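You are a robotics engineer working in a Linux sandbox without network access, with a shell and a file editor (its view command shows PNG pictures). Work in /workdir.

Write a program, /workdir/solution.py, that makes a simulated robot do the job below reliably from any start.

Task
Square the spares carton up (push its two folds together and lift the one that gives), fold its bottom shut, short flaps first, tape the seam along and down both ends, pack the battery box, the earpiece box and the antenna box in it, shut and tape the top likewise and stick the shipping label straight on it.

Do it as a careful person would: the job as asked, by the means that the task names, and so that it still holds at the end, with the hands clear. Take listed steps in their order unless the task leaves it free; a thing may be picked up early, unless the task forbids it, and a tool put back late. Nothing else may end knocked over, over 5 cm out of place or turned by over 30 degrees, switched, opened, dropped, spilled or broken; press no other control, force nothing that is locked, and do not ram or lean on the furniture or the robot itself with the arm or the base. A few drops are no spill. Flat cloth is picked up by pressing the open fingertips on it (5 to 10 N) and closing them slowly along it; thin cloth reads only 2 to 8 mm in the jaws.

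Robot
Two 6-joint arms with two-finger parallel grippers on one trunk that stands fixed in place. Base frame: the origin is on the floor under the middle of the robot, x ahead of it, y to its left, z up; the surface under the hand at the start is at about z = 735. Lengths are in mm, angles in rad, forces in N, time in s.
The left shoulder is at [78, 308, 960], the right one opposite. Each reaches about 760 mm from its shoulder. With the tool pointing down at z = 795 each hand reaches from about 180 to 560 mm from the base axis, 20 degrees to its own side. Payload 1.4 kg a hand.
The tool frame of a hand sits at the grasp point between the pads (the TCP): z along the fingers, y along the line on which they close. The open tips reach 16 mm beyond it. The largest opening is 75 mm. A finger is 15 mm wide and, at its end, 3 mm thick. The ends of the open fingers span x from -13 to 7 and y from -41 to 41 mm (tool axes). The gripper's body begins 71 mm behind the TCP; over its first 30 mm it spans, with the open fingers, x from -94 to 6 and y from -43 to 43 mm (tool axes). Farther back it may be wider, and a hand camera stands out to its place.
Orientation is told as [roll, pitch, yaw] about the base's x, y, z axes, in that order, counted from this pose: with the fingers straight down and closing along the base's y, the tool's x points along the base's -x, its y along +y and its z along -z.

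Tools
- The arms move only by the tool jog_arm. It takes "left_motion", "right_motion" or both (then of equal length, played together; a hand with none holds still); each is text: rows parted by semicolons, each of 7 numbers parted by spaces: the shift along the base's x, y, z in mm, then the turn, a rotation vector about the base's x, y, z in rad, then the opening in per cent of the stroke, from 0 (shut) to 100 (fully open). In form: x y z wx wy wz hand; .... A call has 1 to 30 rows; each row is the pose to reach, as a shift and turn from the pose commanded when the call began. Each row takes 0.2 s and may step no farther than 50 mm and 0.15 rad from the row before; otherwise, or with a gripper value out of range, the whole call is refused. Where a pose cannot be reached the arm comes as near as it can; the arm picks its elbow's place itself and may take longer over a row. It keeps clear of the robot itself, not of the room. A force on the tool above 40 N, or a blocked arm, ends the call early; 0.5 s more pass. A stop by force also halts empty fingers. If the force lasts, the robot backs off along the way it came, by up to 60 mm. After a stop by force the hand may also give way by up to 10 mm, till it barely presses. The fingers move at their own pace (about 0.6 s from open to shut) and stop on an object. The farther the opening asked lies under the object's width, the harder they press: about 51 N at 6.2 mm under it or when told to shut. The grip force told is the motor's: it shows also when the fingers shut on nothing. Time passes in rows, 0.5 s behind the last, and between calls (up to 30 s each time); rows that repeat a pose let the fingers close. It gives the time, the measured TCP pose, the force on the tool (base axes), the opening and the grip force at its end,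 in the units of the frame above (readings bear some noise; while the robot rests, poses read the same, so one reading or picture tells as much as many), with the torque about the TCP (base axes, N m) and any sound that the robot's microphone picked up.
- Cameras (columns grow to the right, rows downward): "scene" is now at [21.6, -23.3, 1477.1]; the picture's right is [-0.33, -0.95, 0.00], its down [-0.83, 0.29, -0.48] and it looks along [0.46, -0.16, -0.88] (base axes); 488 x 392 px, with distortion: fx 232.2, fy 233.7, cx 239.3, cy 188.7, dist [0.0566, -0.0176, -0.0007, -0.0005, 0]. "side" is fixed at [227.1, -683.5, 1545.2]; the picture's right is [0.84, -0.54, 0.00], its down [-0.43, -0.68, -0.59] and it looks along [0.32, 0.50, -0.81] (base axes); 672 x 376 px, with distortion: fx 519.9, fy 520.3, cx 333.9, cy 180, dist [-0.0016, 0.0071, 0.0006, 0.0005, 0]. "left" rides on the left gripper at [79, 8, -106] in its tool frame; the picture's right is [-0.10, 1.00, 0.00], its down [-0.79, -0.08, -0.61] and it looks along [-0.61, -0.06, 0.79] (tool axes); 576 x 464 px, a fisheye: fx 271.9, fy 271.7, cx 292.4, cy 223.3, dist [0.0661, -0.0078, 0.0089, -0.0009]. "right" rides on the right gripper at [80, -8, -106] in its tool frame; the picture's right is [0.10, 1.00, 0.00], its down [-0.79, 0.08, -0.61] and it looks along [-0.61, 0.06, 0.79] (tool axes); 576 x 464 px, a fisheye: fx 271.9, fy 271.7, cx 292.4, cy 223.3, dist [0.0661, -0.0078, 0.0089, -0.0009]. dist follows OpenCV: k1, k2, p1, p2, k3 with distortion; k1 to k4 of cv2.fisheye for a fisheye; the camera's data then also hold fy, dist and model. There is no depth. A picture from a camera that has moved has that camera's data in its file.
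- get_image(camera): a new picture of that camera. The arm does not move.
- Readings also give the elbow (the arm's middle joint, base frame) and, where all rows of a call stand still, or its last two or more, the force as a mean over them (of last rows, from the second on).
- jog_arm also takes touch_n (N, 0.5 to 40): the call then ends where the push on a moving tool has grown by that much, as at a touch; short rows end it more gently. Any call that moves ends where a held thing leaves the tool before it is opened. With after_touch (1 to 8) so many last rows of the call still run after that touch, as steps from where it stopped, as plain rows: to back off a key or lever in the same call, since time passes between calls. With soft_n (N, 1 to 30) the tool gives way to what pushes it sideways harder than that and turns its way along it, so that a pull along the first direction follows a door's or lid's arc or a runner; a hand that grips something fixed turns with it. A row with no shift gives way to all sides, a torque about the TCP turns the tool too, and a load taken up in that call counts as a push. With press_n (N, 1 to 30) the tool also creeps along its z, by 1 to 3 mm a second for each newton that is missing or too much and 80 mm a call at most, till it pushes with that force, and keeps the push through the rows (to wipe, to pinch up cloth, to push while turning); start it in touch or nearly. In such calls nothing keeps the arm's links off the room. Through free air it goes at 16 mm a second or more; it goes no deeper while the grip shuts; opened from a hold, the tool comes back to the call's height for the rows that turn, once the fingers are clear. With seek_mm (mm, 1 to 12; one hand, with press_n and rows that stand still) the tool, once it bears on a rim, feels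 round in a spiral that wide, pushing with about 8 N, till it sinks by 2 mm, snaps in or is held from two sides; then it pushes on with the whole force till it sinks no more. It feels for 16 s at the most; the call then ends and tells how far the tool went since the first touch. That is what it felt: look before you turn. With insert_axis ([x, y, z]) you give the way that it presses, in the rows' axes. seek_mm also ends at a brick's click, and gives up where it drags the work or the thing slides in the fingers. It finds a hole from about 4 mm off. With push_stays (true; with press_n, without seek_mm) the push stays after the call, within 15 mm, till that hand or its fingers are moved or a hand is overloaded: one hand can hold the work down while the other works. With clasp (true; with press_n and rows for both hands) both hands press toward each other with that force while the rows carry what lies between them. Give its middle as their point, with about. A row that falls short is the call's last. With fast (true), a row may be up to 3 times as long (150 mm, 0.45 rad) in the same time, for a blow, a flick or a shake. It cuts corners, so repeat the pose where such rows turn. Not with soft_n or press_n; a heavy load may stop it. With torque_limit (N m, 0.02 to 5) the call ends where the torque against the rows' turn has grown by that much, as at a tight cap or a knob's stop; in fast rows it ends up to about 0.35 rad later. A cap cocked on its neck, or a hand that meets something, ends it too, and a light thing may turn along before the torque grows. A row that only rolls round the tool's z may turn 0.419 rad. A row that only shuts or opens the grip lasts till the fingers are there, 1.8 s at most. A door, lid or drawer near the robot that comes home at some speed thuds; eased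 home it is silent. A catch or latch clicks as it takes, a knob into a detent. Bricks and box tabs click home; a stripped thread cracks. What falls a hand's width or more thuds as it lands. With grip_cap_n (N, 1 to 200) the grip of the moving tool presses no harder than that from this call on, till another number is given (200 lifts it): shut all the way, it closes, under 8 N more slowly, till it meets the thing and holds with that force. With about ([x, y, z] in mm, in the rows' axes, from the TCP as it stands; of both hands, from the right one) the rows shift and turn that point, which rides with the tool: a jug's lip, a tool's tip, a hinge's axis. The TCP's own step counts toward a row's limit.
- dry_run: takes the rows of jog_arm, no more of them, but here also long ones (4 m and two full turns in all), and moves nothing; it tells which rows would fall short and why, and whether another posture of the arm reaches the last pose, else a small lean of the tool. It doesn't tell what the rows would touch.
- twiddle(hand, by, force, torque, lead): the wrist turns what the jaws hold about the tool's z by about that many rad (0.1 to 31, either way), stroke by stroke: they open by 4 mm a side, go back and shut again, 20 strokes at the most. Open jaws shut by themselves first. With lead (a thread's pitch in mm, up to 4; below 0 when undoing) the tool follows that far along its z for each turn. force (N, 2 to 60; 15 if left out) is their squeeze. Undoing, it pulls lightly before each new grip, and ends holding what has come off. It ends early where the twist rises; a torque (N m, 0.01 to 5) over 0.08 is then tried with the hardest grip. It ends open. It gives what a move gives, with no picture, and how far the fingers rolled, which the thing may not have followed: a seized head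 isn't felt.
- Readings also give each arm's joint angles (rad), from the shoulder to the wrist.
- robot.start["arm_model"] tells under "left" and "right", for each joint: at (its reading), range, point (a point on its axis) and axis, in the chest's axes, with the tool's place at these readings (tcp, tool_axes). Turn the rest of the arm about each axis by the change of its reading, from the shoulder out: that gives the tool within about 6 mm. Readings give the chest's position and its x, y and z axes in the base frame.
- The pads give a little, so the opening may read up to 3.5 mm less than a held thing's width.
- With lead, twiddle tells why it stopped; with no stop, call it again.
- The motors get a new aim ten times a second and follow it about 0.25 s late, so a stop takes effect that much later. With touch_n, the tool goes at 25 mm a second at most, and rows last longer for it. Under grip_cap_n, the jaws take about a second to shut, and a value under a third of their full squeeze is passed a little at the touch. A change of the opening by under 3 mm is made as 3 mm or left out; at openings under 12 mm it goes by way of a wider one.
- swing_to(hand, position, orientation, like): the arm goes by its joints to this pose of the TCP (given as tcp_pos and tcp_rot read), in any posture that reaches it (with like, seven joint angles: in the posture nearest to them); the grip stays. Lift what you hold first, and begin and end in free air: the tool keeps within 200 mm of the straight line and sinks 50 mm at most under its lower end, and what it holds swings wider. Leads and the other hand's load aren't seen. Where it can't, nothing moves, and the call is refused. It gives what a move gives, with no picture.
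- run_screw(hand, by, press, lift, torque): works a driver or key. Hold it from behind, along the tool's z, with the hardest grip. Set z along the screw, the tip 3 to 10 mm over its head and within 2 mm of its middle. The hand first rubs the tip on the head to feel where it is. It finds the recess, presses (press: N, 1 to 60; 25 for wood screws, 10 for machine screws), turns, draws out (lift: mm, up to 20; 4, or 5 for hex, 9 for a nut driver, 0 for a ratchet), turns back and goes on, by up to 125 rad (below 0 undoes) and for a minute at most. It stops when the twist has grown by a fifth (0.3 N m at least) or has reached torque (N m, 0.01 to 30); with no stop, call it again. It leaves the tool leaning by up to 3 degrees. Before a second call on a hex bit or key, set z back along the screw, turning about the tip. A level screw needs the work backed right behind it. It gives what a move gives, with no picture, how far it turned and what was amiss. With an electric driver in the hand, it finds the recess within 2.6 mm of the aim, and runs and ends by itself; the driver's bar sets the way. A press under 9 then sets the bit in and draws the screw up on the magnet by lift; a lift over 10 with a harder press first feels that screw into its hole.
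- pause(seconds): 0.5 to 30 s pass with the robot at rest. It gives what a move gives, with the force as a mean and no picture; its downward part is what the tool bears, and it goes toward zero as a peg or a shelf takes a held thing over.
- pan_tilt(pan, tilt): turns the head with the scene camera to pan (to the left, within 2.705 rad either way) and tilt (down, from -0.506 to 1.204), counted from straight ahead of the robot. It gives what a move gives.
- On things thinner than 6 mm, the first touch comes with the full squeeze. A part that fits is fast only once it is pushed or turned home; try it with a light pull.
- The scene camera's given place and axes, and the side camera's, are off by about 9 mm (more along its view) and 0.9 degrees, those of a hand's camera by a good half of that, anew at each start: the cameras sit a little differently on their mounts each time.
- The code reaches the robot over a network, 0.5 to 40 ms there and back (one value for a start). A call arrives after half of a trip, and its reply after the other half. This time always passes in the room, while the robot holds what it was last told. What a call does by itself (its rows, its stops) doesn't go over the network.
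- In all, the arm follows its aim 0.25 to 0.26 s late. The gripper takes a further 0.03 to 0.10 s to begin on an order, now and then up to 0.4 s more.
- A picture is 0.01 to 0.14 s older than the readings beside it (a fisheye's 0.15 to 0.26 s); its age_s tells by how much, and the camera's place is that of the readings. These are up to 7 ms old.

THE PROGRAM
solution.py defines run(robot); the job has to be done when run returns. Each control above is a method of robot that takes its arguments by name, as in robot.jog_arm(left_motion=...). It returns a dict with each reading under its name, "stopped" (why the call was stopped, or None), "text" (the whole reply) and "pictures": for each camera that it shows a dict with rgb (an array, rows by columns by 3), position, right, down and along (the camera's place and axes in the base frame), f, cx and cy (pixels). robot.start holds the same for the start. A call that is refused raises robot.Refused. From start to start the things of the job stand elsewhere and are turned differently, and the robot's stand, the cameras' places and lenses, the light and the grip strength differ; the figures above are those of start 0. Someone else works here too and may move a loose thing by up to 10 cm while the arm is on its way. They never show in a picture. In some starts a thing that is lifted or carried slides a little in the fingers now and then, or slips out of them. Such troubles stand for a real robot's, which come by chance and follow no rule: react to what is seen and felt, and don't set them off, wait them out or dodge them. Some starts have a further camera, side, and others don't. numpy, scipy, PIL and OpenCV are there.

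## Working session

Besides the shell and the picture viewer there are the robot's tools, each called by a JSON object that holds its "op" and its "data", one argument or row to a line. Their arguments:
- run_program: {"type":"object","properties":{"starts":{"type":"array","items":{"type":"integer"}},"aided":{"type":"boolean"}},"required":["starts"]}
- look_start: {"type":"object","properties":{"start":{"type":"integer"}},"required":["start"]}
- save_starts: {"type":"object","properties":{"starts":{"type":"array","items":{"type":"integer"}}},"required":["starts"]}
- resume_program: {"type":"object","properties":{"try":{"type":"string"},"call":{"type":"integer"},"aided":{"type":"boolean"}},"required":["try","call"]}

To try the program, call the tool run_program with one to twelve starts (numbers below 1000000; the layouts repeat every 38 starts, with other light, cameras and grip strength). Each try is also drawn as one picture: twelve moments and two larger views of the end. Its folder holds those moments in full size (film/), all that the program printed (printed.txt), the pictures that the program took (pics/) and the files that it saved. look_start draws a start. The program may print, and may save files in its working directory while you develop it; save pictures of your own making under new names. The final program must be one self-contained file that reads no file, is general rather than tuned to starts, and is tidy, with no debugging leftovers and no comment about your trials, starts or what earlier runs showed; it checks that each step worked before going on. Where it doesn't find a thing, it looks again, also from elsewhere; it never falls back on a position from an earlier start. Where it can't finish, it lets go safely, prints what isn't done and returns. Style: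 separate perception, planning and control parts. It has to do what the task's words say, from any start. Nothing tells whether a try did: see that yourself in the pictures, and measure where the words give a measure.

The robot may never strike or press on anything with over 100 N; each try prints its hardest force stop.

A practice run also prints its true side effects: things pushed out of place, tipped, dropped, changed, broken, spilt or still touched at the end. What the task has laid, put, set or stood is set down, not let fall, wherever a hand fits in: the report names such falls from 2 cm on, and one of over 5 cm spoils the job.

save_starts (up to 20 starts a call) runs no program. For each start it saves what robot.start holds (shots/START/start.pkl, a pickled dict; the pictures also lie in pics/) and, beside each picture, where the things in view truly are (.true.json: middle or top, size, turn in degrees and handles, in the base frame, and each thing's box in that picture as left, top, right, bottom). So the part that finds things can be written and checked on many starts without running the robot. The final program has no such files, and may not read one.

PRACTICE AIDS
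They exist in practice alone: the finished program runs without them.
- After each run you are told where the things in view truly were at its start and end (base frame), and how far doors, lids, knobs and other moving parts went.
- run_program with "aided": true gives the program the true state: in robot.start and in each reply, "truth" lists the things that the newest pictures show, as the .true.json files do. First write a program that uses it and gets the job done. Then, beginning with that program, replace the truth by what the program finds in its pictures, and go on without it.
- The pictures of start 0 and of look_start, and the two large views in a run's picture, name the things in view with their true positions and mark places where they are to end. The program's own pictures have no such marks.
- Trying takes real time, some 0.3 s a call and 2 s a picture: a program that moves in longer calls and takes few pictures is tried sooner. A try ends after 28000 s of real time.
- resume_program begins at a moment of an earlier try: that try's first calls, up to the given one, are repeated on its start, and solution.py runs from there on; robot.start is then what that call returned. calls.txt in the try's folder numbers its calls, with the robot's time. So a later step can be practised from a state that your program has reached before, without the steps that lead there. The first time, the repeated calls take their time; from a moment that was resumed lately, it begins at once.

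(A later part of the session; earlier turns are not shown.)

```bash
cd /workdir && sed -n 1,285p src/job.py
```

```text
from eyes import *

# ======================================================================================================================
# The steps of the job
# ======================================================================================================================

FINGERTIPS = Load(TIP * EZ)
BOX_SQUEEZE = 22.0


def succeeds(action):
    try:
        action()
    except Failed as trouble:
        print(f'Trouble: {trouble}.')
        return False
    return True


class Job:
    """Each step looks first, and returns True if it finds its work done; else it does the next part of that work."""

    def __init__(self, robot):
        self.arms = Arms(robot)
        self.eyes = Eyes(robot, self.arms)
        self.things = self.arms.things
        self.layout = self.grip = self.grasp = self.gun_spot = self.carried = None
        self.unfolded, self.overfolded, self.packed, self.unchecked = set(), [], set(), None
        self.tries, self.effort, self.jammed = 0, 1.0, False
        self.misreading = -6.0                          # of the roller's height, as the gun gives in the fingers

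    def plan(self):
        """What is to be done, the step that does it, and how many turns it may take."""
        return [('look the table over', self.survey, 4),
                ('move the tape gun aside', lambda: self.move_gun(self.layout.aside), 8),
                ('square the carton up', self.square_up, 18),
                ('stand the carton on end', self.stand_up, 10),
                ('fold the bottom shut', self.fold_shut, 24),
                ('tape the bottom', self.tape, 14),
                ('turn the carton over', self.turn_over, 10),
                ('pack the boxes', self.pack, 20),
                ('fold the top shut', self.fold_shut, 24),
                ('tape the top', self.tape, 14),
                ('stick the label on', self.label, 9),
                ('put the tape gun back', lambda: self.move_gun(self.layout.back), 8)]

    def repeat(self, step, turns):
        self.tries = 0
        for _ in range(turns):
            try:
                if step():
                    return True
            except Failed as trouble:
                print(f'Trouble: {trouble}.')
                self.let_go()
        return False

    def let_go(self):
        """Frees both hands. What fails is tried once more after the rest."""
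        parts = [self.arms.relax, partial(self.free, 'left'), partial(self.free, 'right')]
        for part in [part for part in parts if not succeeds(part)]:
            succeeds(part)

    def free(self, hand):
        """A hand opens only once it has set down what it carries."""
        {'left': self.put_box_back, 'right': self.put_gun_back}[hand]()
        if not self.arms.at_rest(hand):
            self.arms.release(hand)
            self.arms.draw_back(hand)
            self.arms.rest([hand])

    def stand_clear(self):
        self.arms.rest()
        return True

    @property
    def carton(self):
        return self.things['carton']

    @property
    def table(self):
        return self.things['table']

    # Looking ----------------------------------------------------------------------------------------------------------

    def survey(self):
        if 'scene' not in self.eyes.mounts:
            self.eyes.calibrate_head()
        table = self.eyes.find('table', find_table)
        leaflet = self.eyes.search(lambda picture: find_leaflet(picture, table))
        if leaflet:
            self.things['leaflet'] = leaflet
        self.see_feeder()
        for hand in HANDS:
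            if hand not in self.eyes.mounts:
                self.eyes.calibrate_arm(hand, self.see_flat)
        fixed = self.arms.obstacles('table', 'gun', 'carton', *BOX_SIZES)
        self.layout = Layout(table, fixed, self.see_gun(), self.see_flat())
        self.see_boxes()
        return True

    def see_feeder(self):
        guess = Feeder(self.table.x + 350, self.table.y - 170, 0)
        return self.eyes.find('feeder', lambda picture: find_feeder(picture, guess, 200, self.table))

    def see_gun(self):
        guess = Gun(self.table.x + 210, self.table.y - 820, 0)
        return self.eyes.find('gun', lambda picture: find_gun(picture, guess, 200, range(-48, 97, 8), self.table))

    def see_flat(self):
        guess = Tube(self.table.x + 190, self.table.y - 430, -90)
        return self.eyes.find('carton', lambda picture: find_flat(picture, guess, 200, range(-180, 0, 6), self.table))

    def see_box(self, name):
        """A box as the head sees it; failing that, the left hand looks down where it was, and behind the carton."""
        def finder(picture):
            box = find_box(picture, Box(self.table.x + 190, self.table.y - 190, 0, name), 300, self.table)
            if box and not any(is_hidden(picture, place, self.carton) for place in [box] + last):
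                return box if room([box], self.things['feeder'].blocks()) > -12 else None

        last = [self.things[name]] if name in self.things else []
        behind = [Box(*self.carton.at(*place)[:2], 0, name) for place in ((-190, 0), (-120, 150), (60, 150))]
        box = self.eyes.search(finder)
        for guess in last + behind:
            with suppress(Failed):
                outward = unit(EZ + 0.3 * unit(np.r_[guess.xy - self.carton.xy, 0]))
                box = box or find_box(self.eyes.look_at('left', guess.origin, outward, 330), guess, 150, self.table)
        self.things.pop(name, None)
        return self.eyes.note(name, box)

    def see_boxes(self):
        return [self.see_box(name) for name in BOX_SIZES if name not in self.packed]

    def see_carton(self, *guesses, turn=20):
        """The carton in the likeliest of these states, each given with its doubts."""
        return self.eyes.find('carton', lambda picture: find_likeliest(picture, guesses, turn, self.table))

    def see_lying(self):
        tube = self.carton
        angles = range(2, 107, 8) if tube.angle > 10 else [2]
        return self.see_carton(*[(replace(tube, angle=angle), {}) for angle in angles])

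    def see_standing(self):
        doubts = {side: range(-15, 106, 10) for side in self.unfolded}
        self.unfolded = set()
        return self.see_carton((self.carton, doubts))

    # Moving things on the table ---------------------------------------------------------------------------------------

    def drag(self, ways, name, force):
        """The hands that have room bear on a thing with their fingertips and take it along."""
        def aims(stations, down, onward=0.0):
            return {hand: [way.aim(i, 0, onward * unit(way.tip(i) - way.tip(i - 1) + 1e-6) - down * EZ)
                           for i in stations] for hand, way in ways.items()}

        ways = {hand: way for hand, way in ways.items() if way.score > 0} or ways
        for hand, way in ways.items():
            self.arms.loads[hand] = FINGERTIPS
            self.arms.travel(hand, workable(way, f'drag the {name}').aim(0, 0))
        self.eyes.confirm(name, hand if len(ways) == 1 else None)
        last = len(way.p) - 1
        self.arms.go(step=8, **aims([1], 0))
        self.arms.go(rise=2.5, **aims([1, 1], force))
        level = min(self.arms.point(hand)[2], way.tip(1)[2])
        for i in range(2, last):
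            self.arms.go(step=10, turn=0.05, **aims([i], force, 0.45 * force + 0.2))
            if self.arms.point(hand)[2] < level - 15:
                raise Failed(f'the fingertips slipped off the {name}')
        self.arms.go(step=15, **aims([last - 1, last], 0))
        self.arms.loads.update(dict.fromkeys(ways, Load()))

    def drag_carton(self, spot):
        self.drag(shut_dragging_ways(self.carton, spot, self.arms.obstacles('carton')), 'carton', 5)
        self.things['carton'] = self.carton.put(spot)

    def park_box(self, keep_out):
        """Slides one box out of the way or into reach; False if none needs it."""
        boxes = self.see_boxes()
        moves = parking_moves(boxes, keep_out, self.arms.obstacles('table', *BOX_SIZES), self.layout)
        if moves:
            self.slide_box(*moves[0])
        return bool(moves)

    def slide_box(self, box, goal):
        """By its sides or, where the fingers have no room there, by its top and if need be half way."""
        obstacles = self.arms.around('left', box.name)
        way = sliding_way(box, goal, obstacles)
        if way.score > 0.1:
            self.grip_box(box, way)
            self.arms.go(step=12, left=[way.aim(i) for i in CARRYING])
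            self.arms.go(step=15, cap=200, left=[Aim(grip=(box.size[1] + 14) / STROKE)] * 3 + [way.aim(-1)])
        else:
            goal = goal if box_dragging_way(box, goal, obstacles).score > 0 else box.toward(goal, 0.5)
            self.drag({'left': box_dragging_way(box, goal, obstacles)}, box.name, 4)
        self.things[box.name] = goal

    def grip_box(self, box, way):
        opening = opening_for(box, self.arms.obstacles(box.name))
        self.arms.travel('left', workable(way, f'take the {box.name}').aim(0, opening))
        seen = find_box(self.eyes.confirm(box.name, 'left'), box, 25, self.table) or box
        aside = np.clip(box.local(seen.origin)[1], -20, 20) * (abs(wrapped(seen.yaw - box.yaw, 180)) < 8)
        self.arms.go(step=12, left=[Aim(p + aside * box.b) for p in way.p[:2]])
        self.arms.jaws('left', *[0] * 10, cap=BOX_SQUEEZE)
        self.check_box(box, 10)

    def check_box(self, box, slack=4):
        if np.abs(self.arms.width('left') + 1 - box.size[1:]).min() > slack:
            raise Failed(f'the {box.name} is not between the fingers')

    def pinch(self, way):
        """The left hand comes down over an upright flap and shuts on it."""
        self.arms.travel('left', way.aim(0, 60))
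        self.arms.go(step=15, left=way.aim(1))
        self.arms.jaws('left', 30, 10, 0, 0, 0, cap=200)
        self.check_pinch()

    def check_pinch(self):
        if not 1 < self.arms.width('left') < 7:
            raise Failed('the flap is not between the fingers')

    def unpinch(self):
        self.arms.go(left=[Aim(push=ZERO)] + [Aim(grip=grip) for grip in (15, 30, 45, 60)])
        aim = self.arms.aims['left']
        self.arms.go(step=15, left=Aim(aim.p - 45 * aim.R[:, 2] + 15 * EZ))

    def tow(self, spot):
        way = workable(towing_way(self.carton, spot, self.arms.around('left', 'carton')), 'tow the carton')
        self.pinch(way)
        self.things['carton'] = self.carton.put(spot)
        self.arms.go(step=10, turn=0.04, left=[way.aim(i, push=0.8 * EZ) for i in CARRYING])
        self.unpinch()

    # The tape gun -----------------------------------------------------------------------------------------------------

    def take_gun(self, way):
        gun = self.things['gun']
        self.arms.travel('right', workable(way, 'take the tape gun').aim(0, 60))
        self.eyes.confirm('gun', 'right')
        self.arms.go(step=15, right=way.aim(1))
        self.arms.go(cap=200, right=[Aim(grip=grip) for grip in (40, 30, 0, 0, 0)])
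        self.check_gun()
        self.grip, self.grasp, self.gun_spot = gun.local(way.p[1]), gun.R.T @ way.R[1], self.things.pop('gun')
        self.arms.loads['right'] = Load((Gun.ROLLER - self.grip) @ self.grasp, (Gun.BALANCE - self.grip) @ self.grasp,
                                        Gun.WEIGHT, gun_balls(self.grasp, self.grip))
        self.arms.go(step=10, right=Aim(way.p[1] + 25 * EZ))
        self.check_gun()

    def check_gun(self):
        if not 17 < self.arms.width('right') < 27:
            raise Failed("the tape gun's handle is not between the fingers")

    def put_gun(self, spot):
        p, R = spot.world(self.grip), spot.R @ self.grasp
        self.arms.go(turn=0.08, right=Aim(p + 25 * EZ, R))
        self.arms.go(step=8, right=Aim(p))
        self.arms.loads['right'], self.things['gun'], self.grasp = Load(), spot, None
        self.arms.go(right=[Aim(), Aim(), Aim(grip=30), Aim(grip=45), Aim(grip=60), Aim(), Aim(p + 55 * EZ)])

    def put_gun_back(self):
        if self.grasp is not None and self.arms.width('right') < 10:
            self.grasp = None
        if self.grasp is not None:
            spot = self.gun_spot
            self.arms.go(right=[Aim(push=ZERO), Aim(self.arms.aims['right'].p + 20 * EZ)])
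            self.arms.travel('right', Aim(spot.world(self.grip) + 55 * EZ, spot.R @ self.grasp))
            self.put_gun(spot)

    def move_gun(self, spot, leeway=18):
        """A handle out of reach is nudged first; where no one grasp suits both ends, the gun is set down half way."""
        gun, obstacles = self.see_gun(), self.arms.around('right', 'gun')
        if gun.near(spot, leeway, leeway / 2):
            return True
        way = gun_moving_way(gun, spot, obstacles)
        if way.score < 0.1 and gun.yaw > -10 and gun_moving_way(gun, gun, obstacles).score < 0.1:
            return self.drag({'right': gun_nudging_way(gun, obstacles)}, 'gun', 0)
        if way.score < 0.03:
            spot = gun.toward(spot, 0.5)
        self.take_gun(gun_moving_way(gun, spot, obstacles))
        self.put_gun(spot)

    # Squaring the carton up -------------------------------------------------------------------------------------------

    def square_up(self):
        tube = self.see_lying()
        if tube.angle > 87:
```

```bash
cd /workdir && sed -n 490,730p src/job.py; sed -n 840,869p src/job.py
```

```text
            self.arms.travel('right', way.aim(0, 0))
            self.arms.go(step=10, right=way.aim(1))

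    # Taping -----------------------------------------------------------------------------------------------------------

    def tape(self):
        ajar = replace(self.carton, front=52, back=52), {side: (10, 52) for side in self.unfolded}
        carton, spot = self.see_carton(ajar, (self.carton.shut(), {})), self.layout.taping[self.carton.rim]
        self.unfolded = set()
        if carton.front > 80 and self.is_taped():
            return True
        if not self.fold_long_flaps():
            return False
        if not self.layout.suits_taping(carton):
            return self.drag_carton(spot)
        way = gun_way(self.see_gun(), self.arms.around('right', 'gun'))
        if way.score < 0.15 and not self.move_gun(self.layout.ready, 6):
            return False
        self.take_gun(way)
        self.arms.go(right=Aim(self.arms.aims['right'].p + 60 * EZ))
        self.check_gun()
        self.hold_seam()
        self.tries += 1
        Taping(self, vec((0, 4, 2), (0, -2.5, 0), (0, -8, 2))[self.tries % 3]).run()
        self.put_gun_back()

    def is_taped(self):
        """The head sees the seam and the left end; the right hand has to look at the right end."""
        carton, picture, edge = self.carton, self.eyes.picture(), HALF_LONG - 8
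        if (taped_share(picture, carton, (-edge, 0, 4), (edge, 0, 4)) < 0.94
                or taped_share(picture, carton, (-HALF_LONG, 0, -6), (-HALF_LONG, 0, -38)) < 0.85):
            return False
        picture = self.eyes.look_at('right', carton.at(HALF_LONG, 0, -25), carton.a, 200, 0.8)
        carton = find_again(picture, carton)
        return taped_share(picture, carton, (HALF_LONG, 0, -6), (HALF_LONG, 0, -38)) > 0.85

    def hold_seam(self):
        way = workable(seam_holding_way(self.carton, self.arms.obstacles('carton')), 'hold the long flaps')
        self.arms.travel('left', way.aim(0, 100))
        self.eyes.confirm('carton')
        self.unfolded.update(LONG_FLAPS)
        self.arms.go(step=12, left=[way.aim(1, push=-3 * EZ), way.aim(2, push=-8 * EZ)])
        if self.arms.point('left')[2] > self.carton.rim - 15:
            self.arms.go(left=Aim(push=-22 * EZ))
        if not -15 < self.arms.point('left')[2] - self.carton.rim < 30:
            raise Failed('the long flaps are not held flat')
        self.things['carton'], self.unfolded = self.carton.shut(), set()

    # Turning the carton over ------------------------------------------------------------------------------------------

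    def turn_over(self):
        upright, spot = self.layout.packing, self.layout.rolling
        carton = self.see_carton((spot.put(self.carton), {}), turn=25)
        roll = find_roll(self.eyes.picture(), carton)
        if roll == 180:
            self.things['carton'], self.overfolded = upright.put(carton), []
        elif roll == 90:
            lying = Block(vec(carton.x, carton.y, TABLE + HALF_WIDE), carton.R @ rx(-90), TALL_HALF)
            self.roll([lying] + rolling_blocks(spot, upright)[ON_SIDE:])
        elif carton.near(spot, 22, 8):
            self.roll(rolling_blocks(carton, upright))
        else:
            self.drag_carton(spot)
        return roll == 180

    def roll(self, blocks):
        """Clasps the end walls near an upper edge, and rolls the carton over backward between the fingers."""
        def aims(stations, force):
            return {hand: [way.aim(i, 0, TOWARD_MIDDLE[hand] * force * blocks[i].R[:, 0] - downs[i] * EZ)
                           for i in stations] for hand, way in ways.items()}

        def apart(i, out, back):
            return {hand: Aim(way.p[i] - TOWARD_MIDDLE[hand] * out * blocks[i].R[:, 0] - back * way.R[i][:, 2],
                              way.R[i], 0, ZERO) for hand, way in ways.items()}

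        arms, obstacles, downs = self.arms, self.arms.obstacles('carton'), [row[4] for row in ROLLING[-len(blocks):]]
        ways = {hand: workable(clasping_way(hand, blocks, obstacles), 'turn the carton over') for hand in HANDS}
        for hand, aim in apart(0, 25, 0).items():
            arms.loads[hand] = Load(13 * EZ)
            arms.travel(hand, aim)
        arms.go(step=8, rise=2.5, **{hand: aims([0], 0)[hand] + aims([0], 10)[hand] for hand in HANDS})
        for last in range(1, len(blocks)):
            if min(abs(arms.force(hand) @ blocks[last - 1].R[:, 0]) for hand in HANDS) < 2.5:
                raise Failed('the carton slipped out of the clasp')
            arms.go(step=12, turn=0.05, **aims([last], 10))
        arms.go(**aims([last], 0))
        arms.go(step=15, **apart(last, 12, 35))
        arms.loads.update(dict.fromkeys(HANDS, Load()))
        self.things['carton'] = self.layout.packing

    # Packing ----------------------------------------------------------------------------------------------------------

    def pack(self):
        if self.unchecked:
            self.look_inside(self.see_standing())
        if len(self.packed) == len(BOX_SIZES):
            return True
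        carton, boxes, self.unchecked = self.see_standing(), self.see_boxes(), None
        box, spot = boxes[0], self.layout.filling(carton, boxes)
        if not carton.near(spot, 12, 4):
            return self.tow(spot)
        way = grasping_way(box, self.arms.around('left', box.name))
        if way.score < 0.05 and self.park_box([carton.body()]):
            return False
        self.take_box(box, way)
        self.put_box(box, self.carton)
        self.look_inside(self.carton)

    def take_box(self, box, way):
        """Lifts a box, and takes it over the carton with room for it to swing down in the fingers."""
        arms, (length, width, height) = self.arms, box.size
        self.grip_box(box, way)
        self.check_box(box)
        level = box.world(grid((15 - length / 2, 0, length / 2 - 15), [0], [height / 2]).T)
        middles = np.r_[level, [way.tip(1) - (length - FROM_END - width / 2) * EZ]]
        arms.loads['left'] = Load(balls=np.c_[(middles - way.p[1]) @ way.R[1], [width / 2 + 3] * 4])
        self.carried, self.unchecked = (self.things.pop(box.name), way), box.name
        arms.go(step=15, left=way.aim(0))
        self.check_box(box)
        arms.travel('left', packing_aim(self.carton, ENTRY, 0, HOVER))
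        self.check_box(box)
        self.eyes.confirm('carton')
        self.things['carton'] = find_again(self.eyes.picture(), self.carton)

    def put_box_back(self):
        """Lays a box that is still in the fingers back on the table."""
        arms, (box, way) = self.arms, self.carried or (None, None)
        if box and arms.width('left') > 15:
            if norm(self.carton.local(arms.point('left'))[:2]) < HALF_WIDE:
                arms.go(step=15, left=[packing_aim(self.carton, ENTRY, 0, z, push=ZERO)
                                       for z in np.linspace(max(arms.point('left')[2], 780), HOVER, 4)])
            aims = laying_aims(box, way)
            arms.travel('left', aims[0])
            arms.go(step=10, left=aims + [Aim()] * 2 + [Aim(grip=(box.size[1] + 14) / STROKE)] * 3 + [way.aim(0)])
        if box:
            self.things[box.name], self.carried = box, None

    def put_box(self, box, carton):
        """Sets a box on the floor and, gripped anew at its end, takes it to its lane, clear of the short flaps."""
        def aims(*stations):
            return [packing_aim(carton, *station) for station in stations]

        def along():
            return carton.local(arms.point('left'))[0]

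        arms, side, still = self.arms, BOX_SIDES[box.name], [Aim()] * 2
        loose = [Aim(grip=(arms.width('left') + 10) / STROKE)] * 4
        arms.go(step=15, left=aims((ENTRY, 0, 950), (ENTRY, 0, 880), (ENTRY, 0, 800)))
        for lane in side * INNER_LANE + vec(0, 9, -9):
            arms.go(step=8, left=aims((46, lane, 795, None, ZERO), (46, lane, 760), (46, lane, 753, None, -1.5 * EZ)))
            if arms.point('left')[2] < 768:
                break
        if arms.point('left')[2] > 792:
            raise Failed(f'the {box.name} does not come down flat')
        arms.loads['left'], self.carried, end = Load(), None, along() + FROM_END
        arms.go(step=6, left=loose + aims((end - 7, lane, 756, None, ZERO)) + still + [Aim(grip=0)] * 5)
        near, outer = max(along() - end + max(FAR_END, box.size[0] / 2) - 2, NEAREST), side * OUTER_LANE or lane
        arms.go(step=6, left=aims((near, lane, 760), (near, outer, 766)))
        if along() > near + 7:
            arms.go(rise=1, left=Aim(push=EZ - 2 * carton.a))
        arms.go(step=6, left=aims((near, outer, 760, None, ZERO)) + still + loose)
        arms.go(step=12, cap=200, left=aims((near, outer, 785), (NEAREST, 0, 800)))
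        if side > 0:
            arms.go(step=8, left=[Aim(grip=0)] * 3 + aims((NEAREST, 0, 755), (NEAREST - 8, 0, 755)))
            self.spread()
            arms.go(step=12, left=aims((NEAREST, 0, 800)))
        arms.go(step=18, left=aims((ENTRY, 0, 805), (ENTRY, 0, 880), (ENTRY, 0, 965)))

    def spread(self):
        """The fingers push two boxes apart, in steps so short that they stop before they crush them on the walls."""
        for grip in np.arange(24, 75, 4.5):
            self.arms.jaws('left', grip, grip)
            if self.arms.width('left') < grip * STROKE - 0.8:
                break
        self.arms.jaws('left', *[grip - 20] * 3)

    def look_inside(self, carton):
        """Notes whether the box that was carried last lies in the carton."""
        if is_inside(self.eyes.look_at('left', carton.at(0, 0, -75), EZ, 320), carton, self.unchecked):
            self.things.pop(self.unchecked, None)
            self.packed, self.unchecked = self.packed | {self.unchecked}, None

    # Labelling --------------------------------------------------------------------------------------------------------

    def label(self):
        carton = self.see_carton((self.carton, {}))
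        label = find_label(self.eyes.picture(), carton)
        if label:
            self.press_label(label)
            return True
        feeder = self.see_feeder()
        ways = partial(labelling_ways, feeder, obstacles=self.arms.obstacles('feeder', 'carton'))
        spot = self.layout.labelling(carton, ways)
        if not carton.near(spot, 15, 5):
            return self.drag_carton(spot)
        peeling, laying = ways(carton)
        self.peel_label(workable(peeling, 'take the label'), feeder.a)
        self.lay_label(workable(laying, 'lay the label'))

    def peel_label(self, way, onward):
        """The fingers reach farther after each miss, and draw back if they catch the feeder's plate as well."""
        arms, deeper = self.arms, min(7 * self.tries, 14)
        arms.travel('left', way.aim(0, 30))
        arms.go(step=8, cap=200, left=way.aim(1))
        self.tries += 1
        for depth in range(deeper, -15, -7):
            arms.go(step=8, left=[Aim(grip=30)] * 3 + [Aim(way.p[2] + depth * onward)])
            arms.jaws('left', 15, 8, 0, 0, 0)
            if arms.width('left') < 1.5:
                return arms.go(step=8, left=[way.aim(i) for i in range(3, len(PEELING))])
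        raise Failed('the label is not between the fingers')

    def lay_label(self, laying):
        """The left hand drapes the label on the carton, and lets go once the right one holds it down."""
        arms = self.arms
        arms.loads['left'] = Load(balls=vec((0, 0, 50, 45), (0, 0, 85, 45)))
        arms.travel('left', laying.aim(0), step=30, turn=0.1)
        arms.go(step=5, left=[laying.aim(i) for i in range(1, 6)])
        arms.loads['left'] = Load()
        way = self.dab(self.carton.at(35, LABEL_LANE, 4))
        arms.go(step=4, left=[laying.aim(6, 14)] * 4 + [laying.aim(7), laying.aim(8)])
        arms.go(step=15, right=[Aim(push=ZERO), way.aim(-1)])

    def dab(self, point):
        """The right fingertips come down on a point and press on it."""
        way = workable(pressing_way('right', point[None], self.arms.around('right', 'carton')), 'press the label')
        self.arms.travel('right', way.aim(0, 0))
        self.arms.go(step=8, right=[way.aim(1), way.aim(1, push=-8 * EZ), Aim()])
        return way

    def press_label(self, label):
        points = label.world(grid((46, 23, 0, -23, -46), [0], [label.z - TABLE]).T)
        way = workable(pressing_way('right', points, self.arms.around('right', 'carton')), 'press the label')
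        self.arms.travel('right', way.aim(0, 0))
        for i in range(1, len(points) + 1):
            above = Aim(way.p[i] + 14 * EZ, way.R[i], 0, ZERO)
            self.arms.go(step=10, right=[above, way.aim(i), way.aim(i, push=-8 * EZ), Aim(), Aim(push=ZERO), above])
        self.arms.go(right=way.aim(-1))


class Taping:
                break
        self.move((wall, self.low, lean), (wall - 25, self.low + 4, 35), step=15)

    def run(self):
        arms, a, b = self.arms, self.carton.a, self.carton.b
        way = workable(side_holding_way(self.job.carton, arms.obstacles('carton')), 'hold the carton')
        self.sight()
        self.climb()
        self.land()
        self.cross(90, 50)
        p = arms.aims['left'].p
        arms.go(left=[Aim(p - 20 * a, push=ZERO), Aim(p + 25 * EZ - 80 * a + 30 * b)])
        arms.travel('left', Aim(way.p[2] + 60 * EZ + 90 * b - 40 * a, way.R[2], 0))
        self.see_seam()
        self.cross(10, -35, -80)
        arms.go(left=[Aim(way.p[2] + 40 * EZ + 30 * b), way.aim(2), way.aim(2, push=-22 * EZ)])
        self.descend()
        arms.go(left=[Aim(push=ZERO), Aim(way.p[2] + 30 * EZ + 40 * b)])
        arms.rest(['left'])
        self.move((-self.WALL - 35, 50, 35), step=15)


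def run(robot):
    job = Job(robot)
    plan = job.plan()
    while plan and job.repeat(*plan[0][1:]):
        plan.pop(0)
    if plan:
        print('Not done:', '; '.join(what for what, _, _ in plan))
    job.repeat(job.stand_clear, 2)
```

```bash
cd /workdir && sed -n 1,268p src/planning.py
```

```text
from things import *

# ======================================================================================================================
# Planning: ways for the arms
# ======================================================================================================================

SHUT_HAND = tool_balls(0)
ENOUGH = 0.45                                           # a way with this score needs no bettering
TOWARD_MIDDLE = {'left': 1, 'right': -1}                # along the carton's a


@dataclass(frozen=True)
class Aim:
    """Where a hand is to be, its opening and the force that it is to exert there. What is left out stays."""
    p: np.ndarray = None
    R: np.ndarray = None
    grip: float = None
    push: np.ndarray = None

    def after(self, last):
        return replace(last, **{name: value for name, value in vars(self).items() if value is not None})


def tip_aim(tip, R, grip=None, push=None):
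    return Aim(tip - TIP * R[:, 2], R, grip, push)


@dataclass(frozen=True)
class Way:
    """Poses for a hand, one after another, and how well they suit its arm: 1 is roomy, below 0 impossible."""
    hand: str
    score: float
    p: np.ndarray
    R: np.ndarray

    def aim(self, index, grip=None, push=None):
        return Aim(self.p[index], self.R[index], grip, push)

    def tip(self, index):
        return self.p[index] + TIP * self.R[index][:, 2]

    def balls(self, tool, extra=0.0):
        middles, radii = arm_balls(self.hand, solve(self.hand, self.p, self.R)[0], tool)
        return Balls(middles, radii + extra)


def workable(way, what):
    if way.score <= 0:
        raise Failed(f'the {way.hand} arm has no room to {what}')
    return way


def clearance(hand, joints, tool, obstacles):
    """The least distance from an arm to the obstacles and to the robot itself."""
    middles, radii = arm_balls(hand, joints, tool)
    gaps = [(obstacle.gap(middles) - radii).min(-1) for obstacle in [*obstacles, MAST]]
    gaps.append((PLATFORM.gap(middles[..., 4:, :]) - radii[4:] - 5).min(-1))
    p, R = tool_pose(hand, joints - FLAWS[hand].angles)  # the robot guards its body by what its motors tell
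    gaps.append(PLATFORM.gap(p - FLAWS[hand].shift + R @ HAND_CAMERA) - 33)
    gaps.append((norm(middles[..., :3, None, :] - middles[..., None, 11:, :]) - 40 - radii[11:]).min((-1, -2)))
    gaps.append((norm(middles[..., 9:, :] - ARM_FOOT[hand]) - 60 - radii[9:]).min(-1))
    return np.min(gaps, 0)


def ease(hand, p, R, tool, obstacles):
    """The scores of n ways of m poses each (p: n, m, 3; R: n, m, 3, 3)."""
    joints, margin = solve(hand, p, R)
    score = np.minimum(margin.min(-1) / 0.4, 1.5)
    score[np.abs(np.diff(joints, axis=1)).max((1, 2), initial=0) > 1.6] = -1
    good = score > 0
    if good.any():
        gaps = piecemeal(lambda ways: clearance(hand, ways, tool, obstacles), joints[good], 1 + 600 // p.shape[1])
        room = np.minimum(gaps.min(-1) / 30, 1.5)
        score[good] = np.minimum(score[good], room) + 0.1 * np.maximum(score[good], room) * (room > 0)
    return score


def room_ease(p, R, tool, obstacles):
    """The scores of the same ways by the room that these balls of the tool have, with no regard to the arm."""
    middles = p[..., None, :] + tool[:, :3] @ np.swapaxes(R, -1, -2)
    return np.min([(obstacle.gap(middles) - tool[:, 3]).min((1, 2)) for obstacle in obstacles], 0) / 30


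def best_way(hand, p, R, tool, obstacles, limit=np.inf, liking=0.0):
    """The best of n ways. limit caps their scores, and liking is added to them for the choice."""
    R = np.broadcast_to(R, p.shape + (3,))
    scores = np.minimum(ease(hand, p, R, tool, obstacles), limit)
    best = np.argmax(scores + liking * (scores > 0.1))
    return Way(hand, scores[best], p[best], R[best])


def tip_way(hand, tips, R, tool, obstacles, **options):
    return best_way(hand, tips - TIP * R[..., 2], R, tool, obstacles, **options)


def gliding_way(hand, p, R, obstacles, limit=np.inf):
    """Takes one of n poses at each of m stations (p: m, n, 3), so that the arm has room and the hand turns little."""
    stations, R = np.arange(len(p)), np.broadcast_to(R, p.shape + (3,))
    scores = ease(hand, p.reshape(-1, 1, 3), R.reshape(-1, 1, 3, 3), SHUT_HAND, obstacles).reshape(p.shape[:2])
    scores = np.minimum(scores, limit)
    kept = stations[:, None], np.argsort(-scores)[:, :250]
    scores, p, R = scores[kept], p[kept], R[kept]
    rolls, costs = solve(hand, p, R)[0][..., 5], np.exp(np.minimum(-scores / 0.2, 12))
    total, came_from = costs[0], []
    for i in stations[1:]:
        turning = 3 - R[i - 1].reshape(-1, 9) @ R[i].reshape(-1, 9).T
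        options = total[:, None] + 2 * turning + 9 * (np.abs(rolls[i - 1][:, None] - rolls[i]) > 1.5)
        came_from.append(options.argmin(0))
        total = options.min(0) + costs[i]
    picks = [total.argmin()]
    for before in reversed(came_from):
        picks.insert(0, before[picks[0]])
    return Way(hand, scores[stations, picks].min(), p[stations, picks], R[stations, picks])


def route(hand, start, goal, tool, obstacles, margin=25.0):
    """Joint angles along a short way that keeps clear, or None. Near its ends it may be as close as they are."""
    random, ends = np.random.default_rng(0), np.array([start, goal])
    end_gaps, end_places = clearance(hand, ends, tool, obstacles) - 3, tool_pose(hand, ends)[0]
    low, high = LOWEST + vec(0.1, 0.1, 0.6, 0.1, 0.2, 0.1), HIGHEST - vec(0.1, 0.1, 0.1, 0.1, 0.2, 0.1)

    def rate(ways, steps):
        share = np.linspace(0, 1, steps)[:, None]
        joints = (ways[:, :-1, None] * (1 - share) + ways[:, 1:, None] * share).reshape(len(ways), -1, 6)
        places = tool_pose(hand, joints)[0]
        wanted = np.minimum(margin, (end_gaps + 0.25 * norm(places[..., None, :] - end_places)).min(-1))
        lack = np.maximum(wanted - clearance(hand, joints, tool, obstacles), 0).max(-1)
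        return lack, (norm(np.diff(places, axis=1)) + 150 * norm(np.diff(joints, axis=1))).sum(-1) + 300 * lack

    way = np.linspace(start, goal, 5)
    lack = rate(way[None], 12)[0][0]
    if lack == 0:
        return ends
    for spread in (0.5, 0.5, 0.35, 0.25, 0.15, 0.1, 0.06, 0.6, 0.6, 0.4, 0.4, 0.25, 0.15, 0.1, 0.05):
        noise = 0.6 * random.normal(size=(99, 1, 6)) + 0.5 * random.normal(size=(99, 3, 6))
        ways = np.repeat(way[None], 100, 0)
        ways[1:, 1:-1] = np.clip(way[1:-1] + spread * noise * vec(0.6, 0.7, 0.7, 1, 1, 1), low, high)
        lacks, costs = rate(ways, 8)
        way, lack = ways[costs.argmin()], lacks[costs.argmin()]
        if lack < 2 and spread < 0.07:
            break
    return way if lack < 0.5 * margin else None


def viewing_aims(hand, flat, obstacles, count=12):
    """Poses over the work, as unlike as can be, from which a hand's camera sees the flat carton."""
    random, side = np.random.default_rng(0), TOWARD_MIDDLE[hand]
    R = attitude(*random.uniform((0, -80 - 30 * side, -180), (70, 80 - 30 * side, 180), (6000, 3)).T)
    p = random.uniform((330, -350 + 130 * side, 840), (560, 50 + 130 * side, 1040), (6000, 3)) - TIP * R[..., 2]
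    rays = unit(outline(flat.blocks()[0].faces()[5:], 4) - (p + R @ HAND_CAMERA)[:, None]) @ R
    shown = ((rays @ vec(-0.5, 0, 0.87) > 0.66) & (rays @ vec(0.6, 0, 0.8) > 0)).mean(1)
    good = (ease(hand, p[:, None], R[:, None], tool_balls(100), obstacles) > 0.8) * shown
    kept = np.argsort(-good)[:min(150, np.count_nonzero(good))]
    joints, picks = solve(hand, p[kept], R[kept])[0] * vec(2, 2, 2, 1, 1, 0.7), [0]
    while len(picks) < count:
        picks.append(norm(joints[:, None] - joints[picks]).min(1).argmax())
    return [Aim(p[kept[i]], R[kept[i]], 100) for i in sorted(picks, key=lambda i: joints[i, 5])]


def looking_way(hand, point, outward, obstacles, distance, aside):
    """A pose from which a hand's camera looks over the fingertips, as squarely as can be, at a point of a surface."""
    random = np.random.default_rng(0)
    R = attitude(*random.uniform((0, -180, -180), (75, 180, 180), (6000, 3)).T)
    rays = (R @ unit(random.uniform((-0.35, -aside, 1), (0, aside, 1), (6000, 3)))[..., None])[..., 0]
    p = point - distance * rays - R @ HAND_CAMERA
    return best_way(hand, p[:, None], R[:, None], tool_balls(100), obstacles, -rays @ outward - 0.3)


# ----------------------------------------------------------------------------------------------------------------------
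# Moving things on the table

CARRYING = range(3, 11)                                 # the stations of moving_poses that take a thing along
PRESSING = np.array([R for R in attitude(*grid(range(0, 41, 10), range(0, 360, 20), range(0, 360, 30)))
                     if abs(R[2, 0]) < 0.36])           # tool axes with which the fingertips grip on a level surface


def lowered(obstacles, depth):
    """The obstacles, with the table and the flat carton sunk a little so that fingertips may come down to them."""
    return [o.sunk(depth) if isinstance(o, Block) and o.middle[2] < TABLE + 10 else o for o in obstacles]


def pressing_way(hand, points, obstacles, hover=35):
    """A shut hand comes down on the first point, passes the others and rises."""
    tips = np.vstack([points[0] + hover * EZ, points, points[-1] + hover * EZ])
    return gliding_way(hand, tips[:, None] - TIP * PRESSING[..., 2], PRESSING, lowered(obstacles, 12))


def dragging_ways(thing, goal, points, obstacles, hover=35):
    """Both hands bear on points of a thing (in its own axes) and take it to the goal."""
    ways = {}
    for hand in HANDS:
        passed = np.array([thing.toward(goal, share).world(points[hand]) for share in np.linspace(0, 1, 5)])
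        way = ways[hand] = pressing_way(hand, passed, obstacles, hover)
        if way.score > 0:
            obstacles = obstacles + [replace(way, p=way.p[1:-1:2], R=way.R[1:-1:2]).balls(SHUT_HAND, 20)]
    return ways


def flat_dragging_ways(flat, goal, obstacles):
    middle, leftward = vec(Tube.WALL / 2, 0, 11), EY @ flat.toward(goal, 0.5).R
    spread = leftward * min(150, 105 / max(abs(leftward[1]), 0.1))
    return dragging_ways(flat, goal, {'left': middle + spread, 'right': middle - spread}, obstacles)


def shut_dragging_ways(carton, goal, obstacles):
    points = {'left': vec(-85, 45, 4), 'right': vec(70, -45, 4)}
    return dragging_ways(carton, goal, points, obstacles, 30 + 30 * cos(carton.front))


def moving_poses(thing, goal, points, R, hover, lift=0):
    """For n holds in a thing's own axes: over it, on it, the stations CARRYING, down at the goal, and over that."""
    stations = [(0, hover), (0, 0), *product(np.linspace(0, 1, CARRYING.stop - 2), [lift]), (1, 0), (1, hover)]
    stations = [(thing.toward(goal, share), up) for share, up in stations]
    return (np.stack([there.world(points) + up * EZ for there, up in stations], 1),
            np.stack([there.R @ R for there, _ in stations], 1))


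def opening_for(box, obstacles):
    """How far the fingers open to take a box: less where something stands close beside it."""
    sides = box.world(grid((-20, 0, 20), box.size[1] * vec(-0.5, 0.5), [30]).T)
    gap = min((obstacle.gap(sides).min() for obstacle in obstacles), default=np.inf)
    return min(100, (box.size[1] + np.clip(gap - 3, 12, 26)) / STROKE)


def box_holding_way(box, p, R, obstacles, liking=0.0):
    """The best of n ways for the left hand that start over a box and on it. The tips may graze its neighbours."""
    opening, obstacles = opening_for(box, obstacles), lowered(obstacles, 14)
    tool = tool_balls(opening)
    tool[tool[:, 2] > -40, 3] -= 7
    limit = room_ease(p[:, :2], R[:, :2], tool, obstacles)
    return best_way('left', p, R, tool_balls(opening - 45), obstacles, np.minimum(limit, 0.6), liking)


def sliding_way(box, goal, obstacles):
    """The left hand takes a box by its sides and slides it to the goal."""
    along, tilt, lean, turn, roll = grid((-0.25, 0, 0.25), range(-50, 51, 10), (-10, 0, 10), (-14, 0, 14), (0, 180))
    held = rz(turn) @ rx(lean) @ attitude(tilt, 0, roll)
    points = np.outer(along, box.size[0] * EX) + 13 * EZ - TIP * held[..., 2]
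    liking = -np.abs([along / 5, tilt / 1000, lean / 60, turn / 120]).sum(0)
    return box_holding_way(box, *moving_poses(box, goal, points, held, 50), obstacles, liking)


def box_dragging_way(box, goal, obstacles):
    """The left fingertips bear on a box's top and take it to the goal."""
    p, R = moving_poses(box, goal, box.size[2] * EZ - TIP * PRESSING[..., 2], PRESSING, 40)
    stations = [0, 1, *CARRYING, -1]
    return best_way('left', p[:, stations], R[:, stations], SHUT_HAND, obstacles, ENOUGH, -PRESSING[:, 2, 2])


def towing_way(carton, goal, obstacles):
    """The left hand pinches the back flap, which stands up, and takes the carton along by it."""
    along, tilt, lean = grid(range(-100, -39, 15), (45, 55, 65), carton.back * vec(1, 0.5))
    points = np.outer(along, EX) + (HALF_WIDE - 2) * EY + rx(carton.back) @ vec(0, 0, 66)
    return best_way('left', *moving_poses(carton, goal, points, rx(lean) @ attitude(tilt, 0), 45), tool_balls(60),
                    obstacles, liking=lean / 30 - np.abs(along + 70) / 60 - np.abs(tilt - 55) / 30)


# ----------------------------------------------------------------------------------------------------------------------
# Squaring the carton up and standing it on its top flaps

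RAISING = (  # the wall's angle, the push between the hands, how far the tip lags under the fold, the hand's lean
    (2, 24, 3, 0), (4, 24, 3, 0), (7, 24, 3, 0), (11, 22, 3, 0), (22, 14, 8, 0), (32, 8, 10, 0), (45, 5, 14, 0.1),
    (60, 3, 18, 0.2), (75, 2, 20, 0.3), (90, 2, 20, 0.3))
TIPPING = (  # the tilt of the carton, that of the pinched flap, the share of the way, the height, the lifting force
    (0, -20, 0, 0, 0), (10, -12, 0.1, 0, 0.5), (25, -8, 0.35, 2, 0.5), (40, -6, 0.6, 5, 0.7), (55, -5, 0.85, 8, 1),
    (65, -4, 1, 8, 1), (65, -3, 1, 0, 0), (73, -2, 1, 0, 0), (81, -1, 1, 0, -0.3), (89, -1, 1, 0, -0.5))
```

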